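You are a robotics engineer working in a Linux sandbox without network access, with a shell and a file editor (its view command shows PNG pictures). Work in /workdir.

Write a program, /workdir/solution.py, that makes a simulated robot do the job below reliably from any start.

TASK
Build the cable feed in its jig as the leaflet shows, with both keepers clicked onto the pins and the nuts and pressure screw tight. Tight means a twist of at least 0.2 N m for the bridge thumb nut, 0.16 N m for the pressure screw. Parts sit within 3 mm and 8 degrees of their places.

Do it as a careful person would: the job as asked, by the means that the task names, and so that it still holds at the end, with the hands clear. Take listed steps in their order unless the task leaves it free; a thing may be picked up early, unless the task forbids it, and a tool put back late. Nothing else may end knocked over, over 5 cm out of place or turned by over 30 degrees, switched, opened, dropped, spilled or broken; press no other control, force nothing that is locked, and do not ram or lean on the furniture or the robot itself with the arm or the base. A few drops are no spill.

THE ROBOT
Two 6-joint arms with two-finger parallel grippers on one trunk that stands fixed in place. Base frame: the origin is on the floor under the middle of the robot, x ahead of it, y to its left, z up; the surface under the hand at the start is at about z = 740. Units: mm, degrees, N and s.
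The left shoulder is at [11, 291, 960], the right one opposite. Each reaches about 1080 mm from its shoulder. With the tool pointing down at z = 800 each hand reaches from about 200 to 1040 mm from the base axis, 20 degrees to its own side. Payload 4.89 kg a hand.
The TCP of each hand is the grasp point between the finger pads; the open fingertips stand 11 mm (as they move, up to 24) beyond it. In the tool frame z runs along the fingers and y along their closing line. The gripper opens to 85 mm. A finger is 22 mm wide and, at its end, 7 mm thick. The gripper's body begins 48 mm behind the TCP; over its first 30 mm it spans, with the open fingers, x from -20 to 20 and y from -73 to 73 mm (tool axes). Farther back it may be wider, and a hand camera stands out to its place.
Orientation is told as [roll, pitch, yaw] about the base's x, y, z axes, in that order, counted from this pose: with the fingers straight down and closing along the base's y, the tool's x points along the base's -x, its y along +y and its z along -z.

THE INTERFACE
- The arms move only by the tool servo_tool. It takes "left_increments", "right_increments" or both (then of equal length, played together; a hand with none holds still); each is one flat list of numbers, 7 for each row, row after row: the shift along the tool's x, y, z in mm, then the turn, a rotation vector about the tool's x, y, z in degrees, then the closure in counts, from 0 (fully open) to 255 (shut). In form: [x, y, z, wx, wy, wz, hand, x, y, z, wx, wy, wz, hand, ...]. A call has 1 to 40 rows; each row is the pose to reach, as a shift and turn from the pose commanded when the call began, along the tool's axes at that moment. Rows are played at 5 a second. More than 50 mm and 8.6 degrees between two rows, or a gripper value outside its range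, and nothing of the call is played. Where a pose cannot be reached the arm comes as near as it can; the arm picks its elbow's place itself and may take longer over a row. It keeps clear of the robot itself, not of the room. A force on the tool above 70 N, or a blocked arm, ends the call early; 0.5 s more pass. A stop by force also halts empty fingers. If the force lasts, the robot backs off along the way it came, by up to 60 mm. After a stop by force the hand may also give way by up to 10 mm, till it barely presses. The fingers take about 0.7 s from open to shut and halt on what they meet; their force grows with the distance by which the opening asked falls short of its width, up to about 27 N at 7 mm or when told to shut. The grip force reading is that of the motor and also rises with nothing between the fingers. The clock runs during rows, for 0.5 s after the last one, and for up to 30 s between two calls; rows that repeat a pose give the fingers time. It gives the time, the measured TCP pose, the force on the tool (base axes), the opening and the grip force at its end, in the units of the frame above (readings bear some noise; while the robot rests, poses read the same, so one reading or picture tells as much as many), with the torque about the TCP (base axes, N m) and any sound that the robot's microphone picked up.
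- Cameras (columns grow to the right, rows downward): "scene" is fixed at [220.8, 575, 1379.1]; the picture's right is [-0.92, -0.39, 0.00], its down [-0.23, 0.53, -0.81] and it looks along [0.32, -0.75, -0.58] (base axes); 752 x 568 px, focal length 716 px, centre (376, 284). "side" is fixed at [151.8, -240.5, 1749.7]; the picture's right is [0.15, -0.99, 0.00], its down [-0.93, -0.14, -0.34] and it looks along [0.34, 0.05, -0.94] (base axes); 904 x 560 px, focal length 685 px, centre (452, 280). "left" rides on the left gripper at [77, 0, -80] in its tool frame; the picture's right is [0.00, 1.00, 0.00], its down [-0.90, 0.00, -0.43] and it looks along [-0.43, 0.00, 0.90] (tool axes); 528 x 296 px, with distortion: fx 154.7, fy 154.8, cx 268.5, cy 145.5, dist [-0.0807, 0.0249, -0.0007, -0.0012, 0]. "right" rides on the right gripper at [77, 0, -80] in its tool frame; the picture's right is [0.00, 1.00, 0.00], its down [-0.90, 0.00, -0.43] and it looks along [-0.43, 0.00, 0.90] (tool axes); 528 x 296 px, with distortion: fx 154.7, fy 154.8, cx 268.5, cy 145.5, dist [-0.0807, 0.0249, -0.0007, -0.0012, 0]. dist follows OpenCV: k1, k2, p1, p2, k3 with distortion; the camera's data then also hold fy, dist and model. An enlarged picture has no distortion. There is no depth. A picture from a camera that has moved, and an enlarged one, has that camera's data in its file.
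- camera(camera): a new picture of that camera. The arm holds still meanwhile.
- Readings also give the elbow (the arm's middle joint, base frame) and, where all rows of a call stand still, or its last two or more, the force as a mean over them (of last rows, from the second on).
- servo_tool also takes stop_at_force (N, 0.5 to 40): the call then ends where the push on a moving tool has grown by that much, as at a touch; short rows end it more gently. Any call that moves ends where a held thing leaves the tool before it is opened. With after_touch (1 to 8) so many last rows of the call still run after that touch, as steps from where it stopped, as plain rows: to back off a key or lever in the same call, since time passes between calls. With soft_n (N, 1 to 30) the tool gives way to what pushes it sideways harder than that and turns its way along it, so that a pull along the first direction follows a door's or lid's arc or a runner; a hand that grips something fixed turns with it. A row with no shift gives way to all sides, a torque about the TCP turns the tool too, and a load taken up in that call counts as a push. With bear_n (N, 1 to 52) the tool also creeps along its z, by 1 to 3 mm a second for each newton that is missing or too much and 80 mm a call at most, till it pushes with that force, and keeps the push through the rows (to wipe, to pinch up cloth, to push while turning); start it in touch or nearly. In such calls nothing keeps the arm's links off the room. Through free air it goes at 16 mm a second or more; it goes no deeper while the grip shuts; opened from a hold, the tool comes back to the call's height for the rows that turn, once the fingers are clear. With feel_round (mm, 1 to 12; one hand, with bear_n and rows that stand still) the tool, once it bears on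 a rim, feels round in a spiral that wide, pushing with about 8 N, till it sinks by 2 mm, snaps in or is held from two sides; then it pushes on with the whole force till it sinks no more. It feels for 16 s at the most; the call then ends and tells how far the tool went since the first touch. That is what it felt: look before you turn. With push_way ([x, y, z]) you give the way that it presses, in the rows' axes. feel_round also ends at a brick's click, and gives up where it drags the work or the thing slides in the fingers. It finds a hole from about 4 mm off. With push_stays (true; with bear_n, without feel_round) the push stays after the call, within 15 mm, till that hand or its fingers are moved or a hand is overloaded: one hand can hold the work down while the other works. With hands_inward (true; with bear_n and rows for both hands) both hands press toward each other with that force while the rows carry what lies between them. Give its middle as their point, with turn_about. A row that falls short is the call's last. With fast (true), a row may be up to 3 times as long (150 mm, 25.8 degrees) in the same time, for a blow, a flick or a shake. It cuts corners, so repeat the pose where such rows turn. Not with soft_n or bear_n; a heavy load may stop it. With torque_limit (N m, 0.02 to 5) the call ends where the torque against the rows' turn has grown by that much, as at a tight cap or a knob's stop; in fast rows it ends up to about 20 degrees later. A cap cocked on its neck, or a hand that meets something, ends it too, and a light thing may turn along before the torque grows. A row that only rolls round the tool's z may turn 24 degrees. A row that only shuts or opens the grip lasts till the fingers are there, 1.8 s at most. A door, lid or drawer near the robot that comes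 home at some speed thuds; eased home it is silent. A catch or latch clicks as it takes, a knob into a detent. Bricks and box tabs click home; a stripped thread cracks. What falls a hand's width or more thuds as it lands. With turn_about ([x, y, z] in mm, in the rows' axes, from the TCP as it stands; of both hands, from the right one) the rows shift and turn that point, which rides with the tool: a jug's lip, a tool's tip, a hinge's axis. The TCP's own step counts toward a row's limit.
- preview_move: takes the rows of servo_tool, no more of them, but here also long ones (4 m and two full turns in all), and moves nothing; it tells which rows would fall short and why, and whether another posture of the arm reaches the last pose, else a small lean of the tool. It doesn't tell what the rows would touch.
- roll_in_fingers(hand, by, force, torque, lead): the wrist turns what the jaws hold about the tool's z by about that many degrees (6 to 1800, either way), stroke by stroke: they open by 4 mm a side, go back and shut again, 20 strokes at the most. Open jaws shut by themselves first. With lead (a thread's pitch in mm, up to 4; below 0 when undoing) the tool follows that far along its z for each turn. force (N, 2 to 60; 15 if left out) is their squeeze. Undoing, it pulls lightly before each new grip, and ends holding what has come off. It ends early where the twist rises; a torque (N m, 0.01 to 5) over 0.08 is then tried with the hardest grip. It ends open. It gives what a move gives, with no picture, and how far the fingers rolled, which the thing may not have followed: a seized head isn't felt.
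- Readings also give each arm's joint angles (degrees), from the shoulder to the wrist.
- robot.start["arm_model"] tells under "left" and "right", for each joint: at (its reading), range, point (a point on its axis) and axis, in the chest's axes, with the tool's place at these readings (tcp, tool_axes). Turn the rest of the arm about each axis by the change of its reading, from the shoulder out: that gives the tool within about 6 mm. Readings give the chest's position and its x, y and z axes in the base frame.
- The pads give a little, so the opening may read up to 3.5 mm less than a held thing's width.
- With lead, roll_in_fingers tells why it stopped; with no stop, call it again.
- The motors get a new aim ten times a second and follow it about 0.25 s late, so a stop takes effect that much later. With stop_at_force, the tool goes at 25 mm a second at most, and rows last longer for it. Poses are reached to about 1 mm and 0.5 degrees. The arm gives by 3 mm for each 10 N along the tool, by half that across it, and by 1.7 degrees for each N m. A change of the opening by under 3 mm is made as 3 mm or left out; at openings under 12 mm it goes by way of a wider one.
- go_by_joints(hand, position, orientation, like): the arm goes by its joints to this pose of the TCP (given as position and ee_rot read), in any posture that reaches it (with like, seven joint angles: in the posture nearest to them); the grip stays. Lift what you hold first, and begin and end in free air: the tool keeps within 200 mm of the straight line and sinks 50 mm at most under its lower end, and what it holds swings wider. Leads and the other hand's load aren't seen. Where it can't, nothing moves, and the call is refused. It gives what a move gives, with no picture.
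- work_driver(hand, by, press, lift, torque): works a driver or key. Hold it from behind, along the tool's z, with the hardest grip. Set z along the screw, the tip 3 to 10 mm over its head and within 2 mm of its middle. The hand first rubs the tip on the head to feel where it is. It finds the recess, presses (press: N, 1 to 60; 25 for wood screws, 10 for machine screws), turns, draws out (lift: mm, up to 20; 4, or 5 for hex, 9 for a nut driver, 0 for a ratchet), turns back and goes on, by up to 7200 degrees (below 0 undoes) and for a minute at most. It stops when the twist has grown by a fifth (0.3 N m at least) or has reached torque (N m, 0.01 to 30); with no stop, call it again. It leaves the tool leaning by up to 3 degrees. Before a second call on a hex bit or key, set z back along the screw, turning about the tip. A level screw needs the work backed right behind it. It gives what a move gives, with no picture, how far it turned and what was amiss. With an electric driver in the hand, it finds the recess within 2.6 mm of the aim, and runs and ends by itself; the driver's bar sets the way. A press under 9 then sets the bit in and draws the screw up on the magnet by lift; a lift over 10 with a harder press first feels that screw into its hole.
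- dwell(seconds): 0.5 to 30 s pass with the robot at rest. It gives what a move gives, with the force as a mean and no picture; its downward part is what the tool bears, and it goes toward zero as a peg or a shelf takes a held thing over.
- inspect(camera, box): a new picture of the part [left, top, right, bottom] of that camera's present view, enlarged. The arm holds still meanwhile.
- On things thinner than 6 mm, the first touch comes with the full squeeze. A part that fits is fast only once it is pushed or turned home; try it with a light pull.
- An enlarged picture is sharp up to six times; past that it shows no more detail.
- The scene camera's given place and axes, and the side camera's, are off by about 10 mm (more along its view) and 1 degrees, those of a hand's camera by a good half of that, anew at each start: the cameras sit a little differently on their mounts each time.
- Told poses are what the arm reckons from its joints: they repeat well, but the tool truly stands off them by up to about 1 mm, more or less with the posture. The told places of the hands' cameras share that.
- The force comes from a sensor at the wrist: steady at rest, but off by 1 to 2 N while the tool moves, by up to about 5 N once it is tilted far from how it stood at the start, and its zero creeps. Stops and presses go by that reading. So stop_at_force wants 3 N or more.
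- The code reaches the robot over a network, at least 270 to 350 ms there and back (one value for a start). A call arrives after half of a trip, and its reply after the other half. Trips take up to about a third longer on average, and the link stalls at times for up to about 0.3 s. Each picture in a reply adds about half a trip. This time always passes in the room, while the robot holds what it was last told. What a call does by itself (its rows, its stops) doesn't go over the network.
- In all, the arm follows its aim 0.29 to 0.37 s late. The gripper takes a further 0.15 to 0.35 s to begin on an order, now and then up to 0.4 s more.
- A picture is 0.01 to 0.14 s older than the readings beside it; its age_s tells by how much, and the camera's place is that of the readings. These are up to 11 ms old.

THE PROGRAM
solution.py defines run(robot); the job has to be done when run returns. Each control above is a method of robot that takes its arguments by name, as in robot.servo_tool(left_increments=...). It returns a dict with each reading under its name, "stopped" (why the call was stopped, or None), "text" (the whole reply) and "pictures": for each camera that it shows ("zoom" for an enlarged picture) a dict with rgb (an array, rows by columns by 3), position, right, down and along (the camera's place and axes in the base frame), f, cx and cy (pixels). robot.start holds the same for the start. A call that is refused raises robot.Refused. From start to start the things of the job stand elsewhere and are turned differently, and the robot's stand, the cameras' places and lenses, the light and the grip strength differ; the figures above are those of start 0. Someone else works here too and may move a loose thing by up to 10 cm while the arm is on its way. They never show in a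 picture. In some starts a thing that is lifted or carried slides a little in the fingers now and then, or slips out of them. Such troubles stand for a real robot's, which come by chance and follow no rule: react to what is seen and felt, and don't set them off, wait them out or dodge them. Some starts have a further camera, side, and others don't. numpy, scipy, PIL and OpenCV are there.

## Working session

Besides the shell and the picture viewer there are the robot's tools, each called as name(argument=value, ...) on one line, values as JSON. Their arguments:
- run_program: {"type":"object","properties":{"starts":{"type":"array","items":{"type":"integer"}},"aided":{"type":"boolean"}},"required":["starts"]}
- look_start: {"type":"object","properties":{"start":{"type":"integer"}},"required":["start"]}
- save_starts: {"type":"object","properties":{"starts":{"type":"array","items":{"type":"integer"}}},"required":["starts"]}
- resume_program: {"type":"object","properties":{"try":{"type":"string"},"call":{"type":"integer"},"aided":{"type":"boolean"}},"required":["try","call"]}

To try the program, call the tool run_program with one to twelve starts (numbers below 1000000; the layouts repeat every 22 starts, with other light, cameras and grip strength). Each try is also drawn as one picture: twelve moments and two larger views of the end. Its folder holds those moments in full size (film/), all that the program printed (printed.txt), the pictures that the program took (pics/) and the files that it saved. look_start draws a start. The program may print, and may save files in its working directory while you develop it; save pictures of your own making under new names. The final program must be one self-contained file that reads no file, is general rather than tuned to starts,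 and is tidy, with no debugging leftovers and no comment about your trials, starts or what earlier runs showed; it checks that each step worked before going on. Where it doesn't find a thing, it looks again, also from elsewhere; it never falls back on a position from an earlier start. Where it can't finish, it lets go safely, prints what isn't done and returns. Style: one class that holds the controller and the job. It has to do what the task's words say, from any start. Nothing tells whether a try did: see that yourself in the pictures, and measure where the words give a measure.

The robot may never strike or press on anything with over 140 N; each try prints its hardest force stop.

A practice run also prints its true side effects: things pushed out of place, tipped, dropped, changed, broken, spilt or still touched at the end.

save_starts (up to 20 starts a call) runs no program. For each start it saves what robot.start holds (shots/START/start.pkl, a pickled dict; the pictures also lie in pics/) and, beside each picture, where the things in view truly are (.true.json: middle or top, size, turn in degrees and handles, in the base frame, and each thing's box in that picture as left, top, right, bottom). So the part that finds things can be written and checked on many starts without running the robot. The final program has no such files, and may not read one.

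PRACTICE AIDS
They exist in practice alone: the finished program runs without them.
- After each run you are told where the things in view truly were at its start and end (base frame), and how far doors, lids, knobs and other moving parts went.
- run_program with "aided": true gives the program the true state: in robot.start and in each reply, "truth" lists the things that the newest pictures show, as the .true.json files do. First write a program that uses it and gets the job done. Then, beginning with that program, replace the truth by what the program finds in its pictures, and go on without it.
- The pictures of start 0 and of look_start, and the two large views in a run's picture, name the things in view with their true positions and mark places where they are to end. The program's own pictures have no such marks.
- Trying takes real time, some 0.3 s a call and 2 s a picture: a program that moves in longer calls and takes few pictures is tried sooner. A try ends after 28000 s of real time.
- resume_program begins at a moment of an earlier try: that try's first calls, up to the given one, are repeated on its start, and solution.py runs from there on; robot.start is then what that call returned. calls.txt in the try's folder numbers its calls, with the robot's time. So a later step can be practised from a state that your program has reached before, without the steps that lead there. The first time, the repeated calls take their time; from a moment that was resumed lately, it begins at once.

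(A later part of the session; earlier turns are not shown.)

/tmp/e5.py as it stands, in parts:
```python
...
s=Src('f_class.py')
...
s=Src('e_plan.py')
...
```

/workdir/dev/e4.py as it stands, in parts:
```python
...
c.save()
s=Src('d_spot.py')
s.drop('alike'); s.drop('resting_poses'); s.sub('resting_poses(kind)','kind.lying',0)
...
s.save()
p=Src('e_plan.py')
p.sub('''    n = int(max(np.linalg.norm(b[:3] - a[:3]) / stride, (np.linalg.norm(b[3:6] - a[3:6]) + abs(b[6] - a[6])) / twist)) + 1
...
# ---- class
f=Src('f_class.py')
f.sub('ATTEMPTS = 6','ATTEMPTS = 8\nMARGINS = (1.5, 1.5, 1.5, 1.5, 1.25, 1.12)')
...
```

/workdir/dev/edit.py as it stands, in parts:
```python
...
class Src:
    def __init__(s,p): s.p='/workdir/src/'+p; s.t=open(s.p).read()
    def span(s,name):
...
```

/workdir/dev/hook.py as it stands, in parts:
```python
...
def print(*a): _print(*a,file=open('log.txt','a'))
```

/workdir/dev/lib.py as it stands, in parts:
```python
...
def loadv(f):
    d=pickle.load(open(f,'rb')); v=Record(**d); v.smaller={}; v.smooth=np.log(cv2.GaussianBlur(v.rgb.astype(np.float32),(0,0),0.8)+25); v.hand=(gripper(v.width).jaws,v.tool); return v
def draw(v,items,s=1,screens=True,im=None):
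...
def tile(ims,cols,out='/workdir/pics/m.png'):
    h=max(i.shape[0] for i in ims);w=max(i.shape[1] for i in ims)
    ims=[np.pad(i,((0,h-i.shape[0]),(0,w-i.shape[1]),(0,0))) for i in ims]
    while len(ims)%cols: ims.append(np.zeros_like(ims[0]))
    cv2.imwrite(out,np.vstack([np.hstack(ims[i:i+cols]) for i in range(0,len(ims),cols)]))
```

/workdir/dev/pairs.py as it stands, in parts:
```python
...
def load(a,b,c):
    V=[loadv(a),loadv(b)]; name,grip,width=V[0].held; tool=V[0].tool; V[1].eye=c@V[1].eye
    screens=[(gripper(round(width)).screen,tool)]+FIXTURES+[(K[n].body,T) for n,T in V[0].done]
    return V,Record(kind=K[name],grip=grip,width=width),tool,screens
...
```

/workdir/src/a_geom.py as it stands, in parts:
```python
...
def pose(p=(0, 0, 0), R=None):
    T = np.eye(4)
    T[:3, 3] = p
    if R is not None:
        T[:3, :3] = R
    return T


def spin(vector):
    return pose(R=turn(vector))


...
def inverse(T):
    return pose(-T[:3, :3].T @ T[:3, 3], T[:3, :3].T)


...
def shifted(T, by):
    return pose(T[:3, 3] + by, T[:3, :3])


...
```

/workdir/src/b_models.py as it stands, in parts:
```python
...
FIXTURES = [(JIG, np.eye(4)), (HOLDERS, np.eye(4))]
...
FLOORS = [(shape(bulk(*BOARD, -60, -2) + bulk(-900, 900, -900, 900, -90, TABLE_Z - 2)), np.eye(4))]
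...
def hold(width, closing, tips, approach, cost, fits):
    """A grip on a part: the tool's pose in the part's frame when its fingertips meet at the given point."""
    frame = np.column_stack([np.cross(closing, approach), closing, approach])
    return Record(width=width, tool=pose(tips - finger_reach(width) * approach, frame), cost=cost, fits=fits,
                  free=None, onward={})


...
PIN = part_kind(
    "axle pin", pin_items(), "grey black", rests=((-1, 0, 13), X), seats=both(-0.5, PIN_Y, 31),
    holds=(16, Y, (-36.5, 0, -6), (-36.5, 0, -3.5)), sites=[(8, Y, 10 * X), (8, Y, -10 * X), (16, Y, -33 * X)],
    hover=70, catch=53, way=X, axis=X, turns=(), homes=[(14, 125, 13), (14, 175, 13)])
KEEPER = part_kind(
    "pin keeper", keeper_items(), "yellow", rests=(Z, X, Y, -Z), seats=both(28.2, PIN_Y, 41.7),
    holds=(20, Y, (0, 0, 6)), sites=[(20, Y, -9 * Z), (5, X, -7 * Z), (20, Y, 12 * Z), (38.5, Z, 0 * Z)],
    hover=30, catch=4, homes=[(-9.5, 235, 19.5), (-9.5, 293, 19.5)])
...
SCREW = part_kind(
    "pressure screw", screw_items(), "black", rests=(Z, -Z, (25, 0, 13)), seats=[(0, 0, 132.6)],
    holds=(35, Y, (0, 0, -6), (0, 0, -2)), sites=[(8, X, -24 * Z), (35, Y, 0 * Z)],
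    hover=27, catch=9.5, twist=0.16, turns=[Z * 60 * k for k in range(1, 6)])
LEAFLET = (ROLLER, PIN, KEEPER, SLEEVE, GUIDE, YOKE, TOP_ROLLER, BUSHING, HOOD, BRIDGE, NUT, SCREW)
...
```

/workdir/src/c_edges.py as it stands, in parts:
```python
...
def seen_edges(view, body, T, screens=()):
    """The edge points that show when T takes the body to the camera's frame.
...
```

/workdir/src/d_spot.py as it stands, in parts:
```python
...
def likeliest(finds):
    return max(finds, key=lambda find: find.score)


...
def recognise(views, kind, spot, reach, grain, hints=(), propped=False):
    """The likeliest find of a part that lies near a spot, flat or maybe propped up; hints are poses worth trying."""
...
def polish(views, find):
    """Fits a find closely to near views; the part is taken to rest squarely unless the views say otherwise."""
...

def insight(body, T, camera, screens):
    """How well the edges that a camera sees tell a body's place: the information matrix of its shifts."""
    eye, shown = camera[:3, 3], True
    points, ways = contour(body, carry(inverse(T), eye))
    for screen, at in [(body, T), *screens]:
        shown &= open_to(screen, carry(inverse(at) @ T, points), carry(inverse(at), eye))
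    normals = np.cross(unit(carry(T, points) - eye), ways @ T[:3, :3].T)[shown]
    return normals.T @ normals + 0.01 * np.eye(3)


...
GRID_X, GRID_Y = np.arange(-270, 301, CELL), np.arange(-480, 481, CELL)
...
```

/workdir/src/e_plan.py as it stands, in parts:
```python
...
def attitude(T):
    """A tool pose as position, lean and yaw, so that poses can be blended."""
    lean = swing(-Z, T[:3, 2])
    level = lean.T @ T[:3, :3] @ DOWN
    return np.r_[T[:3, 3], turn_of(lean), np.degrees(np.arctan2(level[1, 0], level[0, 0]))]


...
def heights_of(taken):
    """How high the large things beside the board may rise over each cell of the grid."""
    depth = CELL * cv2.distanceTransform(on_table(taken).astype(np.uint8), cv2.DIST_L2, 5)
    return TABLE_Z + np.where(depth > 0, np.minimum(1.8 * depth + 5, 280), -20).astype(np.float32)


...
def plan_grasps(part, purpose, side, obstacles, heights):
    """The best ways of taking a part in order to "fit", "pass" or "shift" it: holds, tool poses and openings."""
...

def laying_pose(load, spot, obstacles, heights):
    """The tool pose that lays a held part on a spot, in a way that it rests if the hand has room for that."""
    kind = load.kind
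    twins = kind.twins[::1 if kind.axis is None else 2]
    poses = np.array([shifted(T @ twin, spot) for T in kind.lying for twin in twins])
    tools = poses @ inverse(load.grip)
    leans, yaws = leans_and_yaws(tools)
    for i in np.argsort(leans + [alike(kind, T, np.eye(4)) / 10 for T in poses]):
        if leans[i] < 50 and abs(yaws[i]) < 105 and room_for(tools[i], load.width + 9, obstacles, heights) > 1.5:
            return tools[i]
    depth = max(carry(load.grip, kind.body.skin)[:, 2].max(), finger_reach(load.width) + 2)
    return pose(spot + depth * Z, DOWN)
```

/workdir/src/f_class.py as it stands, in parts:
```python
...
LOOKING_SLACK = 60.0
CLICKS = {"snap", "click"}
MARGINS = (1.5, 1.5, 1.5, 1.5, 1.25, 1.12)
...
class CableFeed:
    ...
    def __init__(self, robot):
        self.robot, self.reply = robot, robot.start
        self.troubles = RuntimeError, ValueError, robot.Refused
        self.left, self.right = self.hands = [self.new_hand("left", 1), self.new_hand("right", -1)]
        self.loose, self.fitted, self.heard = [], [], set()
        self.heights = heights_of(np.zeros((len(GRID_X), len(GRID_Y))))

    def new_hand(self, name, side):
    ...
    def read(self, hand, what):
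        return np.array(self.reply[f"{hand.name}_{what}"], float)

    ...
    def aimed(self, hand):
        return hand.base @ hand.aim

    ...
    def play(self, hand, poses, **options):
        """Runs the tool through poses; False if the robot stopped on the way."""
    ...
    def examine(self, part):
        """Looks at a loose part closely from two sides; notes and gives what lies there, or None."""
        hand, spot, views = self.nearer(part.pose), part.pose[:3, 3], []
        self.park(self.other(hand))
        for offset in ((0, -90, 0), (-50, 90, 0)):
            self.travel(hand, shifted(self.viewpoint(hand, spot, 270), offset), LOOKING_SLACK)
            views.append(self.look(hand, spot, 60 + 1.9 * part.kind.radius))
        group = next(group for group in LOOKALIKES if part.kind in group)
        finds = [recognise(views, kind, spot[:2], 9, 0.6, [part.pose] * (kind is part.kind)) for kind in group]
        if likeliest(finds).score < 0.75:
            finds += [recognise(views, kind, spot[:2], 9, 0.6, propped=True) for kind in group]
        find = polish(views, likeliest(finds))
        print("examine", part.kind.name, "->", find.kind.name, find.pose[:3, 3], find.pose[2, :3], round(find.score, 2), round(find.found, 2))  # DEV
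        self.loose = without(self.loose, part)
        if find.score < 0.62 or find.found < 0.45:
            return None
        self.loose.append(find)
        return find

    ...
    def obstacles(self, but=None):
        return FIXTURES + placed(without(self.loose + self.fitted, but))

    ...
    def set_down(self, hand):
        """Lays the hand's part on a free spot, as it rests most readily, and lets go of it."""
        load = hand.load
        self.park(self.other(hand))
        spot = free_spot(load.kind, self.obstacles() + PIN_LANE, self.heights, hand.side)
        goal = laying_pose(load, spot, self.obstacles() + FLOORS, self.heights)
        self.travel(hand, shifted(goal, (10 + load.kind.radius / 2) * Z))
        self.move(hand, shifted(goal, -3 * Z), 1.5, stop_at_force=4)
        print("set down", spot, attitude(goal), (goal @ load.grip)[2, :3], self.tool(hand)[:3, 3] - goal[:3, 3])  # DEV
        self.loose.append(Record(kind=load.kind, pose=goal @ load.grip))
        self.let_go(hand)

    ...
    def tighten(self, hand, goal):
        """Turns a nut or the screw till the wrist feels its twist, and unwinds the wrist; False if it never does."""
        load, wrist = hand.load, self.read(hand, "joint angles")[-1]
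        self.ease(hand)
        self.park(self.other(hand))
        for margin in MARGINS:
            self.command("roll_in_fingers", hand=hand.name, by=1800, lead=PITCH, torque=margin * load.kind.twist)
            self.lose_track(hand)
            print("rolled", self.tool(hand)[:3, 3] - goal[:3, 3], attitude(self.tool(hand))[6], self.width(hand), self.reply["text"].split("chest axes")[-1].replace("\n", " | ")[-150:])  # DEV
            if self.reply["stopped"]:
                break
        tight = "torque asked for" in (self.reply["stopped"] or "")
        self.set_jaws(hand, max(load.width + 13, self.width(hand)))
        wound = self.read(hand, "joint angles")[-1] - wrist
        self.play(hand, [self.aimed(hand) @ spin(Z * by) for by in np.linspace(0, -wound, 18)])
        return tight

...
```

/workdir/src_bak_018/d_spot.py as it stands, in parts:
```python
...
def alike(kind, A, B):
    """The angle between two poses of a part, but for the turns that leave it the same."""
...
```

```bash
cd /workdir && grep -n "glide missed" runs/022_start{45,46,47,58,62}/log.txt | grep -v "step 17" | cut -c1-150 | awk '!/-100\.  +430/' | head -20; echo; awk '/^=== step 9/,/^=== step 10/' runs/022_start62/log.txt | cut -c1-900 | head -30; echo; awk '/^=== step 8/,/^=== step 11/' runs/022_start58/log.txt | cut -c1-200 | grep -v "^  call\|fits" | head -90
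```

```text
runs/022_start58/log.txt:277:glide missed [-102.12 -430.29  305.41] [-100.   -430.    310.61] clock: 1572.1 | left_position: [558.8, 473.7, 1067.8] | 
runs/022_start62/log.txt:266:glide missed [ 33.52 -21.82  99.84] [ 35.2  -21.   103.13] clock: 1375.9 | left_position: [359.7, 423.7, 1068.9] | left_e
runs/022_start62/log.txt:496:glide missed [ -1.06 -57.67 182.34] [  61.37 -126.59  222.8 ] clock: 2720.1 | left_position: [459.2, -63.4, 939.1] | left
runs/022_start62/log.txt:497:glide missed [ -1.96 -58.87 182.45] [  61.37 -126.59  222.8 ] clock: 2721.2 | left_position: [458.3, -64.6, 939.2] | left

=== step 9 cable guide call 466 clock 1068.9 real 1678
examine cable guide -> cable guide [ 60.78 293.4   17.  ] [0. 0. 1.] 0.99 0.81
plan left fit 1.5 19.7 [ 60.78 293.4   49.14   0.     0.     0.   -90.  ]
last look 1.03 0.91 [-0.03  0.59  0.01] [-0.01 -0.04 -0.17]
  call 476 left {'stop_at_force': 7} at [ 60.78 294.29  49.37] off aim [0.05 0.3  0.22] F [ 0.5 -0.2 -0.7] w 19.8 | 
clasp cable guide 5.7 6.1
DROP cable guide 0 [ 59.71 294.25  72.77]
Trouble: the cable guide slipped out of the fingers.
seated cable guide 0.35 0.16 [-0.79 -0.11 -1.18] [0.16 0.34 1.03]
seated cable guide 0.32 0.19 [ 1.74 -0.99  1.93] [ 0.05  0.23 -0.23]
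survey 0 [('bridge', [86, -185, 11], 1.0, 1.18), ('yoke', [-128, -170, 8], 1.0, 1.13), ('screw', [-3, -298, 35], 1.0, 1.05), ('hood', [-98, -346, 4], 0.9, 1.2), ('roller', [-146, 273, 17], 1.0, 0.91), ('nut', [13, -363, -9], 1.0, 1.2), ('nut', [41, -221, 8], 1.0, 1.18), ('bushing', [61, -291, 12], 1.0, 1.21), ('bushing', [-32, -217, 12], 1.0, 1.2), ('guide', [67, 294, 22], 0.9, 1.03)]
examine cable guide -> cable guide [ 67.   293.24  20.84] [-0.4  -0.01  0.92] 1.14 0.79
plan left fit 4.4 19.7 [ 79.74 293.56  50.35  -0.59  23.35   0.   -89.97]
last look 1.02 0.89 [-0.92 -0.29  0.01] [-0.    0.06  0.04]
  call 513 left {'stop_at_force': 7} at [ 79.17 293.16  50.04] off aim [ 0.33 -0.12 -0.3 ] F [-0.1 -0.3  0. ] w 20.1 | 
clasp cable guide 5.7 6.1
Trouble: the cable guide slipped out of the fingers.
  call 516 left {} at [ 78.81 293.72  74.64] off aim [ 178.81 -136.28 -235.96] F [ 0.3  0.3 -0.4] w 0.0 | stopped in row 1 (left hand): the held thing left the tool; the commanded pose is now the 
glide missed [ 78.81 293.72  74.64] [-100.    430.    310.61] clock: 1189.7 | left_position: [538.6, 288.4, 832.4] | left_ee_rot: [-23.3, -0.4, -89.8] | left_wrist_force: [0.3, 0.3, -0.4] | left_torque: [-0.05, 0.04, 0.04] | left_width: 0.0 | left_grip_force: 30.1 | left_joint angles: [-0.4, 25.1, 0.0, 104.7, 106.5, 89.7, -90.3] | left_elbow: [240.2, 414.0, 1345.0] | right_position: [359.5, -434.7, 1066.7] | right_ee_rot: [-0.1, 0.1, -0.3] | right_wrist_force: [-0.8, -1.6, 2.7] | right_torque: [0.2, -0.1, 0.02] | right_width: 85.1 | right_grip_force: 0.0 | right_joint angles: [-29.2, -31.7, 0.0, 123.5, 91.8, 90.1, -29.0] | right_elbow: [-131.1, -304.9, 1322.2] | left joints allow a turn about the tool's z of: [80.0, -260.0] | chest position: [-0.0, 0.2
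Trouble: the left hand was held up.
seated cable guide 0.38 0.2 [-0.85 -0.26 -1.33] [0.2  0.83 1.18]
seated cable guide 0.37 0.2 [-1.33 -0.99  7.53] [-0.26 -0.8  -0.31]
survey 0 [('bridge', [86, -185, 11], 1.0, 1.16), ('yoke', [-129, -170, 8], 1.0, 1.14), ('screw', [-3, -298, 35], 1.0, 0.98), ('hood', [-98, -347, 4], 0.9, 1.2), ('roller', [-145, 273, 17], 1.0, 0.91), ('nut', [13, -364, -9], 1.0, 1.18), ('nut', [41, -221, 8], 1.0, 1.18), ('bushing', [-32, -217, 12], 1.0, 1.23), ('bushing', [61, -291, 12], 1.0, 1.21), ('guide', [89, 290, 3], -0.0, 1.11)]
examine cable guide -> cable guide [ 88.95 288.98   2.85] [ 1. -0.  0.] 1.25 0.81
plan left pass 4.3 41.6 [ 98.95 288.99  24.64   0.     0.     0.     0.09]
last look 1.09 0.9 [ 0.11 -0.51  0.  ] [-0.   -0.03 -0.29]
  call 547 left {'stop_at_force': 7} at [ 99.13 288.96  24.83] off aim [0.09 0.53 0.17] F [-0.5  0.6  0.6] w 41.0 | 
clasp cable guide 27.6 28.1
meeting [-110.     74.14  254.14  -45.      0.      0.    -90.  ] [-110.     11.26  286.21   45.      0.      0.     -0.  ]
   fits [(0.84, 1.87), (0.83, 1.83), (0.84, 1.82), (0.84, 1.83), (0.84, 1.83), (0.84, 1.86)]

=== step 8 cable guide call 514 clock 1234.1 real 2123
examine cable guide -> cable guide [ 59.97 235.14  17.  ] [0. 0. 1.] 1.02 0.78
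plan left fit 1.5 19.7 [ 59.97 235.14  49.14   0.     0.     0.   -90.  ]
last look 1.09 0.77 [-0.66  0.58  0.01] [0.01 0.01 0.25]
clasp cable guide 5.7 6.1
DROP cable guide 0 [ 59.03 235.99  72.91]
Trouble: the cable guide slipped out of the fingers.
seated cable guide 0.37 0.21 [-0.53  0.81 -0.2 ] [-0.6   1.26  0.49]
seated cable guide 0.36 0.22 [-0.61  1.2   8.3 ] [-0.3   0.26 -0.68]
survey 0 [('bridge', [85, -185, 11], 1.0, 1.19), ('yoke', [-105, -115, 8], 1.0, 1.08), ('screw', [-4, -298, 35], 1.0, 0.95), ('hood', [-59, -351, -7], 1.0, 1.04), ('roller', [107, 266, 17], 1.0, 0.76)
examine cable guide -> cable guide [ 78.   232.35   8.91] [ 0.94 -0.05  0.33] 1.17 0.81
plan left pass 10.8 41.6 [ 70.35 234.52  34.75  -0.49  19.6    0.    -7.06]
last look 1.04 0.81 [-0.72 -0.33  0.01] [-0.02 -0.11  0.13]
clasp cable guide 27.6 28.1
meeting [-110.     74.14  254.14  -45.      0.      0.     90.  ] [-110.     15.5   281.96   45.      0.      0.     -0.  ]
  SOUND 566 heard: thud
Trouble: the cable guide slipped out of the fingers.
seated cable guide 0.36 0.19 [-0.38  0.46 -0.4 ] [-0.44  1.09  0.77]
seated cable guide 0.37 0.21 [-0.38  1.14  7.78] [-0.24  0.24 -0.85]
survey 0 [('bridge', [85, -185, 11], 1.0, 1.12), ('yoke', [-105, -115, 8], 1.0, 1.07), ('screw', [-4, -298, 35], 1.0, 0.95), ('hood', [-59, -351, -7], 1.0, 1.04), ('roller', [109, 266, 17], 1.0, 0.8),
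examine cable guide -> cable guide [  8.23 151.33   2.85] [ 1.  0. -0.] 1.27 0.82
plan left pass 10.1 35.6 [ -2.64 139.58  24.64   0.     0.     0.    47.22]
last look 1.04 0.8 [ 0.49 -1.07 -0.02] [ 0.04 -0.05 -0.25]
clasp cable guide 27.6 28.1
meeting [-110.     74.14  254.14  -45.      0.      0.     90.  ] [-110.     15.5   281.96   45.      0.      0.     -0.  ]
in hand 0.82 [-0.41  0.13  0.65] [ 0.13  0.38 -0.14]
clasp cable guide 5.7 6.1
twin [18.    0.   78.94  0.    0.    0.   90.  ] room 1.1
watch [-101.18   83.73  226.55  -25.81  -36.86    0.    -35.  ]
jig seen right 0.79 [ 0.16 -0.25 -0.14] [-0.01  0.05  0.07]
jig seen left 0.82 [ 0.62 -0.07  0.08] [-0.04 -0.01  0.08]
in hand 0.71 [1.3  0.2  0.56] [-0.14  1.03 -0.35]
  SOUND 621 heard: pop
insert [0. 0. 0.] [-2.31 -1.3   0.05] [ 1.02 -1.82  0.13]
seated cable guide 0.74 0.68 [-0.09 -0.09  0.28] [-0.31  0.    0.09]
seated cable guide 0.74 0.68 [-0.09 -0.09  0.28] [-0.31  0.    0.09]
secured -0.6473603094866434
glide missed [-99.27 429.53 306.82] [-100.    430.    310.61] clock: 1549.9 | left_position: [559.6, 473.5, 1064.0] | left_ee_rot: [0.3, 0.1, -0.1] | left_wrist_force: [0.4, -0.7, 0.0] | left_torque: 
  SOUND 639 heard: snap
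secured -1.1124776131839411
=== step 9 cable guide call 642 clock 1566.9 real 2611
glide missed [-102.12 -430.29  305.41] [-100.   -430.    310.61] clock: 1572.1 | left_position: [558.8, 473.7, 1067.8] | left_ee_rot: [0.3, 0.1, -0.1] | left_wrist_force: [0.3, -0.9, -0.4] | left_torq
examine cable guide -> cable guide [ 59.77 292.96  17.  ] [0. 0. 1.] 0.98 0.76
plan left fit 1.5 19.7 [ 59.77 292.96  49.14   0.     0.     0.   -90.  ]
last look 1.1 0.79 [ 0.06  0.78 -0.01] [ 0.02 -0.02 -0.3 ]
clasp cable guide 5.7 6.1
DROP cable guide 140 [ 58.03 289.24 212.88]
  SOUND 657 heard: thud
Trouble: the cable guide slipped out of the fingers.
seated cable guide 0.37 0.19 [-0.55 -0.15 -0.16] [ 0.61  1.3  -0.14]
seated cable guide 0.37 0.19 [-0.5   0.34  7.94] [ 0.82  0.51 -0.51]
survey 0 [('bridge', [85, -185, 11], 1.0, 1.14), ('yoke', [-105, -115, 8], 1.0, 1.08), ('screw', [-4, -298, 35], 1.0, 0.92), ('hood', [-60, -351, -7], 1.0, 1.04), ('roller', [109, 266, 17], 1.0, 0.74)
examine cable guide -> cable guide [ 88.93 302.37   2.85] [ 1.  0. -0.] 1.25 0.87
plan left pass 7.8 35.6 [ 99.81 314.1   24.64   0.     0.     0.    47.15]
last look 1.05 0.82 [-0.19 -0.75 -0.07] [-0.03  0.02 -0.15]
clasp cable guide 27.6 28.1
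Trouble: the cable guide slipped out of the fingers.
seated cable guide 0.39 0.19 [-0.58 -0.27 -0.45] [0.58 1.47 0.47]
seated cable guide 0.35 0.2 [-1.38  0.57  9.76] [ 0.35 -0.32  0.48]
survey 0 [('bridge', [85, -185, 11], 1.0, 1.16), ('yoke', [-105, -115, 8], 1.0, 1.08), ('screw', [-4, -299, 35], 1.0, 0.99), ('hood', [-60, -351, -7], 1.0, 1.05), ('roller', [107, 266, 17], 1.0, 0.75)
examine cable guide -> cable guide [ 92.95 305.24   2.85] [ 1.  0. -0.] 1.19 0.82
plan left pass 6.3 41.6 [ 99.3  312.96  24.64   0.     0.     0.    50.6 ]
last look 1.08 0.81 [-0.36 -0.6  -0.06] [-0.02  0.02 -0.14]
clasp cable guide 27.6 28.1
meeting [-110.     74.14  254.14  -45.      0.      0.     90.  ] [-110.     -2.88  300.35   45.      0.      0.     -0.  ]
in hand 0.81 [-0.78  0.26  0.92] [ 0.    0.31 -0.07]
clasp cable guide 5.7 6.1
twin [-18.    -0.    78.94   0.     0.     0.   -90.  ] room 6.0
watch [-137.78   84.24  227.55  -25.81  -36.86    0.    -35.  ]
jig seen right 0.84 [ 0.18  0.07 -0.08] [-0.02  0.03 -0.11]
jig seen left 0.86 [ 0.02 -0.13  0.08] [-0.01 -0.02  0.02]
in hand 0.75 [1.6  0.58 0.67] [-0.19  0.43 -0.27]
insert [0. 0. 0.] [ 0.09 -0.17 -0.74] [ 0.5  -0.52 -0.01]
seated cable guide 0.75 0.72 [-0.34  0.22 -0.45] [-0.73  1.37 -0.06]
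seated cable guide 0.74 0.72 [-0.35  0.32 -0.38] [-0.55  1.37 -0.01]
secured -0.5467282240260687
glide missed [-100.38  431.13  305.22] [-100.    430.    310.61] clock: 1873.7 | left_position: [558.5, 475.1, 1062.4] | left_ee_rot: [0.2, 0.0, 0.0] | left_wrist_force: [0.9, -1.2, 0.0] | left_torque
secured -0.7130853070852794
=== step 10 roller yoke call 768 clock 1890.6 real 3019
examine roller yoke -> roller yoke [-105.5  -114.51    8.  ] [0. 0. 1.] 1.1 0.77
plan right fit 1.3 60 [-105.5  -114.51   25.45    0.      0.      0.     78.96]
last look 1.11 0.83 [ 0.26 -0.56 -0.13] [ 0.02 -0.04 -0.04]
clasp roller yoke 46 46.0
DROP roller yoke 40 [-105.65 -115.57   88.62]
Trouble: the roller yoke slipped out of the fingers.
seated roller yoke 0.24 0.11 [ 0.04 -0.03 -1.78] [-0.77  1.4   0.54]
seated roller yoke 0.31 0.2 [ 1.53 -2.15  2.28] [-0.28 -1.3   0.19]
survey 0 [('bridge', [85, -185, 11], 1.0, 1.1), ('yoke', [-106, -115, 8], 1.0, 1.08), ('screw', [-4, -298, 35], 1.0, 0.93), ('hood', [-59, -351, -7], 1.0, 1.08), ('roller', [109, 266, 17], 1.0, 0.76),
examine roller yoke -> roller yoke [-105.9  -114.34    8.  ] [0. 0. 1.] 1.12 0.78
plan right fit 1.3 60 [-105.9  -114.34   25.45    0.      0.      0.     79.33]
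```

```bash
cd /workdir && cat dev/edit.py && python3 - <<'EOF'
import re
def sub(f,a,b):
    p='/workdir/src/'+f; s=open(p).read(); assert s.count(a)==1,(f,a,s.count(a)); open(p,'w').write(s.replace(a,b))
sub('f_class.py','''        wound = self.read(hand, "joint angles")[-1] - wrist
        self.play(hand, [self.aimed(hand) @ spin(Z * by) for by in np.linspace(0, -wound, 18)])''',
'''        wound = self.read(hand, "joint angles")[-1] - wrist
        self.play(hand, [self.aimed(hand) @ spin(Z * by) for by in np.linspace(0, hand.side * wound, 18)])''')
sub('d_spot.py','''def insight(body''','''def right_way_up(views, find):
    """Fits a find and its upside-down double; gives the one for which the edges found outweigh those missed the more."""
    def evidence(fit):
        shown = 0
        for view in views:
            back = inverse(view.eye)
            hiding = [(screen, back @ place) for screen, place in [view.hand, *FIXTURES]]
            shown += seen_edges(view, fit.kind.body, back @ fit.pose, hiding)[3].sum()
        return shown * (fit.found - 0.45)

    fit = polish(views, find)
    double = polish(views, Record(kind=fit.kind, pose=fit.pose @ spin(Y * 180), score=fit.score))
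    return max(fit, double, key=evidence)


def insight(body''')
sub('f_class.py','find = polish(views, likeliest(finds))','find = right_way_up(views, likeliest(finds))')
sub('e_plan.py','''def laying_pose(load, spot, obstacles, heights):
    """The tool pose that lays a held part on a spot, in a way that it rests if the hand has room for that."""''',
'''def laying_pose(load, spot, heading, obstacles, heights):
    """The tool pose that lays a held part on a spot at about a heading, so that it rests if the hand has the room."""''')
sub('e_plan.py','alike(kind, T, np.eye(4)) / 10','alike(kind, T, spin(Z * heading)) / 10')
sub('f_class.py','''        goal = laying_pose(load, spot, self.obstacles() + FLOORS, self.heights)''',
'''        goal = laying_pose(load, spot, next(self.headings), self.obstacles() + FLOORS, self.heights)''')
sub('f_class.py','''"""Lays the hand's part on a free spot, as it rests most readily, and lets go of it."""''',
'''"""Lays the hand's part on a free spot, as it rests most readily and turned anew each time, and lets go."""''')
sub('f_class.py','''        self.loose, self.fitted, self.heard = [], [], set()
''','''        self.loose, self.fitted, self.heard = [], [], set()
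        self.headings = itertools.cycle(HEADINGS)
''')
sub('f_class.py','''CLICKS = {''','''HEADINGS = (0, 70, -70, 35, -35)
CLICKS = {''')
EOF
grep -n "heading" src/*.py
```

```text
import re
class Src:
    def __init__(s,p): s.p='/workdir/src/'+p; s.t=open(s.p).read()
    def span(s,name):
        m=re.search(r'^( *)(@[^\n]*\n *)?def '+name+r'\(',s.t,re.M); assert m,name
        ind=m.group(1); rest=s.t[m.end():]
        e=re.search(r'\n\n+(?= {0,%d}\S)'%len(ind),rest)
        return m.start(), (m.end()+e.start()+1 if e else len(s.t)), (m.end()+e.end() if e else len(s.t))
    def swap(s,name,new):
        a,b,_=s.span(name); s.t=s.t[:a]+new.strip('\n')+'\n'+s.t[b:]
    def drop(s,name):
        a,_,c=s.span(name); s.t=s.t[:a]+s.t[c:]
    def sub(s,a,b,n=1):
        assert s.t.count(a)>=1,a
        assert n!=1 or s.t.count(a)==1,('many',a)
        s.t=s.t.replace(a,b)
    def save(s): open(s.p,'w').write(s.t)
src/e_plan.py:92:        for heading in (0, 25, -25, 50, -50):
src/e_plan.py:93:            toward = turn(Z * heading) @ (Y * -side)
src/e_plan.py:161:def laying_pose(load, spot, heading, obstacles, heights):
src/e_plan.py:162:    """The tool pose that lays a held part on a spot at about a heading, so that it rests if the hand has the room."""
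src/e_plan.py:168:    for i in np.argsort(leans + [alike(kind, T, spin(Z * heading)) / 10 for T in poses]):
src/f_class.py:38:        self.headings = itertools.cycle(HEADINGS)
src/f_class.py:387:        goal = laying_pose(load, spot, next(self.headings), self.obstacles() + FLOORS, self.heights)
```

```bash
cd /workdir && python3 - <<'EOF'
def sub(f,a,b):
    p='/workdir/src/'+f; s=open(p).read(); assert s.count(a)==1,(f,a,s.count(a)); open(p,'w').write(s.replace(a,b))
sub('e_plan.py','''    for i in np.argsort(leans + [alike(kind, T, spin(Z * heading)) / 10 for T in poses]):''',
'''    uprightness = (poses[:, 2, :3] @ kind.twins[:, :3, 2].T).max(1)
    for i in np.argsort(leans + np.abs(yaws - heading) / 10 - 9 * uprightness):''')
sub('e_plan.py','''    """The tool pose that lays a held part on a spot at about a heading, so that it rests if the hand has the room."""''',
'''    """The tool pose, turned to about a heading, that lays a held part on a spot; it rests there if there is room."""''')
EOF
cat > dev/t_lay.py <<'EOF'
from lib import *
H=heights_of(np.zeros((len(GRID_X),len(GRID_Y))))
for kind in LEAFLET:
    for T0 in [kind.lying[0],kind.lying[len(kind.lying)//2],kind.lying[-1]]:
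        part=Record(kind=kind,pose=shifted(T0,(-60,250,0)))
        plans=plan_grasps(part,'shift',1,FLOORS,H)
        if not plans: print(kind.name,'none'); continue
        p=plans[0]; load=Record(kind=kind,grip=inverse(p.tool)@part.pose,width=p.hold.width)
        out=[]
        for h in HEADINGS[:3]:
            g=laying_pose(load,np.array([-65,390,-17.]),h,FLOORS,H); a=attitude(g); out.append((round(np.linalg.norm(a[3:6])),round(a[6]),round((g@load.grip)[2,2],1)))
        print(kind.name,T0[2,:3],out)
EOF
export OMP_NUM_THREADS=1 OPENBLAS_NUM_THREADS=1; python3 dev/t_lay.py | sed 's/np.float64//g'
cat > dev/t_flip2.py <<'EOF'
from lib import *
import re
K={k.name:k for k in LEAFLET}
part=int(sys.argv[1]); n=0
for run in sorted(glob.glob('runs/022_*')+glob.glob('runs/020_*')[:4],reverse=True):
    F=sorted(glob.glob(run+'/v*_examine.pkl')); L=[l for l in open(run+'/log.txt') if l.startswith('examine')]
    for k,l in enumerate(L):
        kind=K[l.split('-> ')[1].split(' [')[0]]
        m=[np.array(x.split(),float) for x in re.findall(r'\[([^\]]*)\]',l)]
        if kind not in (PIN,SCREW,KEEPER): continue
        n+=1
        if n%2!=part: continue
        V=[loadv(F[2*k]),loadv(F[2*k+1])]
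        f=recognise(V,kind,m[0][:2],4,0.6)
        a=polish(V,f); b=right_way_up(V,f)
        print(run[5:],F[2*k].split('/')[-1][:7],kind.name,m[1],a.pose[2,:3],b.pose[2,:3],round(a.found,2),round(b.found,2),'FLIPPED' if alike(kind,a.pose,b.pose)>5 else '',flush=True)
EOF
python3 dev/t_flip2.py 0 > /tmp/f0.txt & python3 dev/t_flip2.py 1 > /tmp/f1.txt; wait; cat /tmp/f0.txt /tmp/f1.txt | wc -l;  grep -h FLIPPED /tmp/f0.txt /tmp/f1.txt
```

```text
lower roller [0. 0. 1.] [(0, 0, (1.0)), (0, 65, (1.0)), (0, -65, (1.0))]
lower roller [0. 0. 1.] [(0, 0, (1.0)), (0, 65, (1.0)), (0, -65, (1.0))]
lower roller [1. 0. 0.] [(0, 0, (0.0)), (0, 60, (0.0)), (0, -60, (0.0))]
axle pin [-0.08  0.    1.  ] [(4, 0, (1.0)), (4, 69, (1.0)), (4, -69, (1.0))]
axle pin [-0.08  0.    1.  ] [(4, 0, (1.0)), (4, 69, (1.0)), (4, -69, (1.0))]
axle pin [1. 0. 0.] [(0, 0, (0.0)), (0, 60, (0.0)), (0, -60, (0.0))]
pin keeper [0. 0. 1.] [(0, 0, (1.0)), (0, 75, (1.0)), (0, -75, (1.0))]
pin keeper [0. 1. 0.] [(0, 0, (0.0)), (0, 75, (0.0)), (0, -75, (0.0))]
pin keeper [ 0.  0. -1.] [(0, 0, (-1.0)), (0, 75, (-1.0)), (0, -75, (-1.0))]
spring sleeve [0. 0. 1.] [(0, 0, (1.0)), (0, 60, (1.0)), (0, -60, (1.0))]
spring sleeve [1. 0. 0.] [(0, 0, (0.0)), (0, 68, (0.0)), (0, -68, (0.0))]
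spring sleeve [1. 0. 0.] [(0, 0, (-0.0)), (0, 67, (-0.0)), (0, -68, (0.0))]
cable guide [0. 0. 1.] [(0, 0, (1.0)), (0, 75, (1.0)), (0, -75, (1.0))]
cable guide [1. 0. 0.] [(0, 0, (0.0)), (0, 75, (0.0)), (0, -75, (0.0))]
cable guide [0. 1. 0.] [(0, 0, (-0.0)), (0, 75, (-0.0)), (0, -75, (0.0))]
roller yoke [0. 0. 1.] [(0, 0, (1.0)), (0, 72, (1.0)), (0, -77, (1.0))]
roller yoke [1. 0. 0.] [(0, 0, (0.0)), (0, 72, (0.0)), (0, -72, (0.0))]
roller yoke [1. 0. 0.] [(0, 0, (0.0)), (0, 72, (0.0)), (0, -72, (0.0))]
top roller [0. 0. 1.] [(0, 0, (1.0)), (0, 65, (1.0)), (0, -65, (1.0))]
top roller [0.81 0.   0.58] [(6, 0, (0.6)), (6, 65, (0.6)), (6, -65, (0.6))]
top roller [0.81 0.   0.58] [(6, 0, (0.6)), (6, 65, (0.6)), (6, -65, (0.6))]
post bushing [0. 0. 1.] [(0, 0, (1.0)), (0, 60, (1.0)), (0, -60, (1.0))]
post bushing [0.97 0.   0.26] [(0, 0, (0.3)), (0, 60, (0.3)), (0, -60, (0.3))]
post bushing [0.97 0.   0.26] [(0, 0, (0.3)), (0, 80, (0.3)), (0, -60, (0.3))]
roller hood [0. 0. 1.] [(0, 0, (1.0)), (0, 69, (1.0)), (0, -69, (1.0))]
roller hood [1. 0. 0.] [(0, 0, (0.0)), (0, 69, (0.0)), (0, -69, (0.0))]
roller hood [0. 1. 0.] [(0, 0, (0.0)), (0, 69, (0.0)), (0, -69, (0.0))]
feed bridge [0. 0. 1.] [(0, 0, (1.0)), (0, 71, (1.0)), (0, -71, (1.0))]
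feed bridge [1. 0. 0.] [(0, 0, (0.0)), (0, 71, (0.0)), (0, -71, (0.0))]
feed bridge [1. 0. 0.] [(0, 0, (0.0)), (0, 71, (0.0)), (0, -71, (0.0))]
thumb nut [0. 0. 1.] [(0, 0, (1.0)), (0, 60, (1.0)), (0, -60, (1.0))]
thumb nut [1. 0. 0.] [(0, 0, (0.0)), (0, 68, (0.0)), (0, -68, (0.0))]
thumb nut [1. 0. 0.] [(0, 0, (0.0)), (0, 68, (0.0)), (0, -67, (0.0))]
pressure screw [0. 0. 1.] [(0, 0, (1.0)), (0, 71, (1.0)), (0, -67, (1.0))]
pressure screw [0.89 0.   0.46] [(3, 0, (0.5)), (3, 74, (0.5)), (3, -74, (0.5))]
pressure screw [0.89 0.   0.46] [(3, 0, (0.5)), (3, 74, (0.5)), (3, -74, (0.5))]
83
020_start32 v077_03 axle pin [-0.08 -0.    1.  ] [ 0.1 -0.   1. ] [ 0.05 -0.01 -1.  ] 0.53 0.61 FLIPPED
022_start47 v112_05 pin keeper [-0.02  0.87  0.5 ] [ 0.01  0.89 -0.45] [-0.01  0.89  0.46] 0.65 0.76 FLIPPED
020_start32 v064_03 axle pin [0.13 0.   0.99] [-0.08  0.    1.  ] [0.11 0.   0.99] 0.49 0.5 FLIPPED
020_start32 v087_03 axle pin [0.04 0.01 1.  ] [ 0.09 -0.    1.  ] [ 0.05 -0.01 -1.  ] 0.54 0.62 FLIPPED
020_start32 v107_03 axle pin [0.14 0.   0.99] [ 0.09 -0.    1.  ] [ 0.05 -0.01 -1.  ] 0.52 0.6 FLIPPED
```

```bash
cd /workdir && awk '/^=== step 3/,/^=== step 4/' runs/020_start32/log.txt | grep -v "^  call\|fits" | cut -c1-170 | head -70; cat > dev/t_pinflip.py <<'EOF'
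from lib import *
ims=[]
for n,spot in ((64,None),(77,None),(87,None),(107,None)):
    V=[loadv(glob.glob(f'runs/020_start32/v{n+i:03d}_*')[0]) for i in (0,1)]
    f=recognise(V,PIN,V[0].point[:2],9,0.6); a=polish(V,f); b=right_way_up(V,f)
    print(a.pose[:3,3],a.pose[:3,0],a.found,'|',b.pose[:3,3],b.pose[:3,0],b.found)
    for v in V: ims+= [draw(v,[(PIN.body,a.pose,(0,0,255))]),draw(v,[(PIN.body,b.pose)])]
tile(ims,4)
EOF
python3 dev/t_pinflip.py
```

```text
=== step 3 axle pin call 141 clock 348.7 real 609
examine axle pin -> axle pin [ 14.01 174.86  13.  ] [0. 0. 1.] 0.83 0.7
plan left fit 0.0 30 [-22.49 174.86  31.15   0.     0.     0.     0.  ]
last look 0.82 0.75 [ 0.15  0.55 -0.03] [ 0.    0.   -0.26]
clasp axle pin 16 15.6
twin [-37.   -21.    49.15   0.     0.     0.     0.  ] room 1.0
Trouble: the axle pin slipped out of the fingers.
seated axle pin 0.26 0.37 [-0.31 -0.04 -0.74] [ 0.   -0.64  0.38]
seated axle pin 0.19 0.35 [-0.5   1.17 -0.11] [ 0.   -0.45  0.14]
survey 0 [('bridge', [85, -186, 11], 1.0, 1.19), ('yoke', [-100, -99, 8], 1.0, 1.05), ('screw', [-4, -299, 32], 1.0, 0.96), ('hood', [83, -314, 10], 1.0, 1.17), ('sleeve'
examine axle pin -> axle pin [ 33.95 174.85  12.54] [0.13 0.   0.99] 0.77 0.72
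plan left pass 20.7 22 [ 40.76 174.87  34.23   0.08 -22.7    0.     0.19]
last look 0.68 0.68 [ 0.74  0.46 -0.05] [-0.    0.14 -0.38]
clasp axle pin 8 8.0
meeting [-110.     79.32  245.18  -75.      0.      0.     90.  ] [-110.    -14.12  236.57   75.      0.      0.     90.  ]
  SOUND 189 heard: thud
Trouble: the axle pin slipped out of the fingers.
seated axle pin 0.23 0.36 [-0.36 -0.09 -0.41] [-0.   -0.71  0.25]
seated axle pin 0.24 0.37 [-0.36  1.81 -0.54] [ 0.   -1.06 -0.06]
survey 0 [('bridge', [85, -186, 11], 1.0, 1.18), ('yoke', [-100, -99, 8], 1.0, 1.08), ('screw', [-4, -299, 32], 1.0, 0.98), ('hood', [82, -314, 10], 1.0, 1.15), ('sleeve'
examine axle pin -> axle pin [ 31.38 177.75   5.91] [-0.08 -0.    1.  ] 0.6 0.59
survey 0 [('bridge', [85, -186, 11], 1.0, 1.18), ('yoke', [-100, -99, 8], 1.0, 1.07), ('screw', [-4, -299, 32], 1.0, 0.94), ('hood', [82, -314, 10], 1.0, 1.18), ('sleeve'
examine axle pin -> axle pin [ 30.88 176.47   9.62] [0.04 0.01 1.  ] 0.61 0.62
survey 1 [('bridge', [84, -185, 11], 1.0, 1.17), ('yoke', [-99, -99, 8], 1.0, 1.09), ('screw', [-4, -298, 32], 1.0, 0.99), ('hood', [81, -314, 10], 1.0, 1.17), ('sleeve',
examine axle pin -> axle pin [ 18.94 175.51  13.  ] [0. 0. 1.] 0.56 0.44
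survey 2 [('bridge', [84, -185, 11], 1.0, 1.07), ('yoke', [-100, -99, 8], 1.0, 1.11), ('screw', [-4, -298, 32], 1.0, 0.91), ('hood', [82, -314, 10], 1.0, 1.19), ('sleeve'
examine axle pin -> axle pin [ 31.36 175.42  13.17] [0.14 0.   0.99] 0.77 0.73
plan left pass 9.9 22 [  8.09 175.35  32.56   0.12 -36.7    0.     0.18]
last look 0.73 0.76 [ 0.85  0.1  -0.03] [-0.    0.18 -0.27]
clasp axle pin 8 8.0
meeting [-119.79   68.22  255.38  -25.54  -30.43    0.   -119.27] [-78.98  -8.2  265.36  25.54  30.43   0.    95.99]
in hand 0.65 [-0.32 -0.2   0.14] [0.03 0.23 0.03]
clasp axle pin 16 16.0
twin [-37.   -21.    49.15   0.     0.     0.    -0.  ] room 1.0
watch [ -38.27  120.61  182.14  -43.47   11.65    0.   -105.  ]
jig seen right 0.79 [-0.81  0.6  -0.12] [ 0.   -0.01 -0.05]
jig seen left 0.8 [0.54 0.3  0.08] [ 0.01 -0.    0.06]
in hand 0.65 [-0.74 -0.66  0.5 ] [ 0.   -0.32 -0.19]
insert [0. 0. 0.] [-32.05  -0.31  -0.13] [ 0.13  0.29 -0.16]
pushed 14 [ 0.55 -0.23 -0.49]
seated axle pin 0.62 0.54 [ 0.3  -0.34 -0.87] [ 0.   -0.62 -0.82]
seated axle pin 0.62 0.54 [ 0.3  -0.34 -0.87] [ 0.   -0.62 -0.82]
=== step 4 pin keeper call 321 clock 849.3 real 1226
[ 34.33 175.16  10.75] [ 0.99 -0.08  0.08] 0.4902350470505063 | [ 33.95 174.92  11.94] [-0.99 -0.    0.11] 0.6594712482232273
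[ 18.35 175.54  13.  ] [1. 0. 0.] 0.44627368338430207 | [ 18.35 175.54  13.  ] [1. 0. 0.] 0.44627368338430207
[ 31.32 177.75   5.91] [-0.99  0.07 -0.08] 0.6028687200378073 | [ 31.32 177.75   5.91] [-0.99  0.07 -0.08] 0.6028687200378073
[ 31.62 177.84   5.91] [-0.99  0.07 -0.08] 0.5875645335048159 | [ 31.62 177.84   5.91] [-0.99  0.07 -0.08] 0.5875645335048159
```

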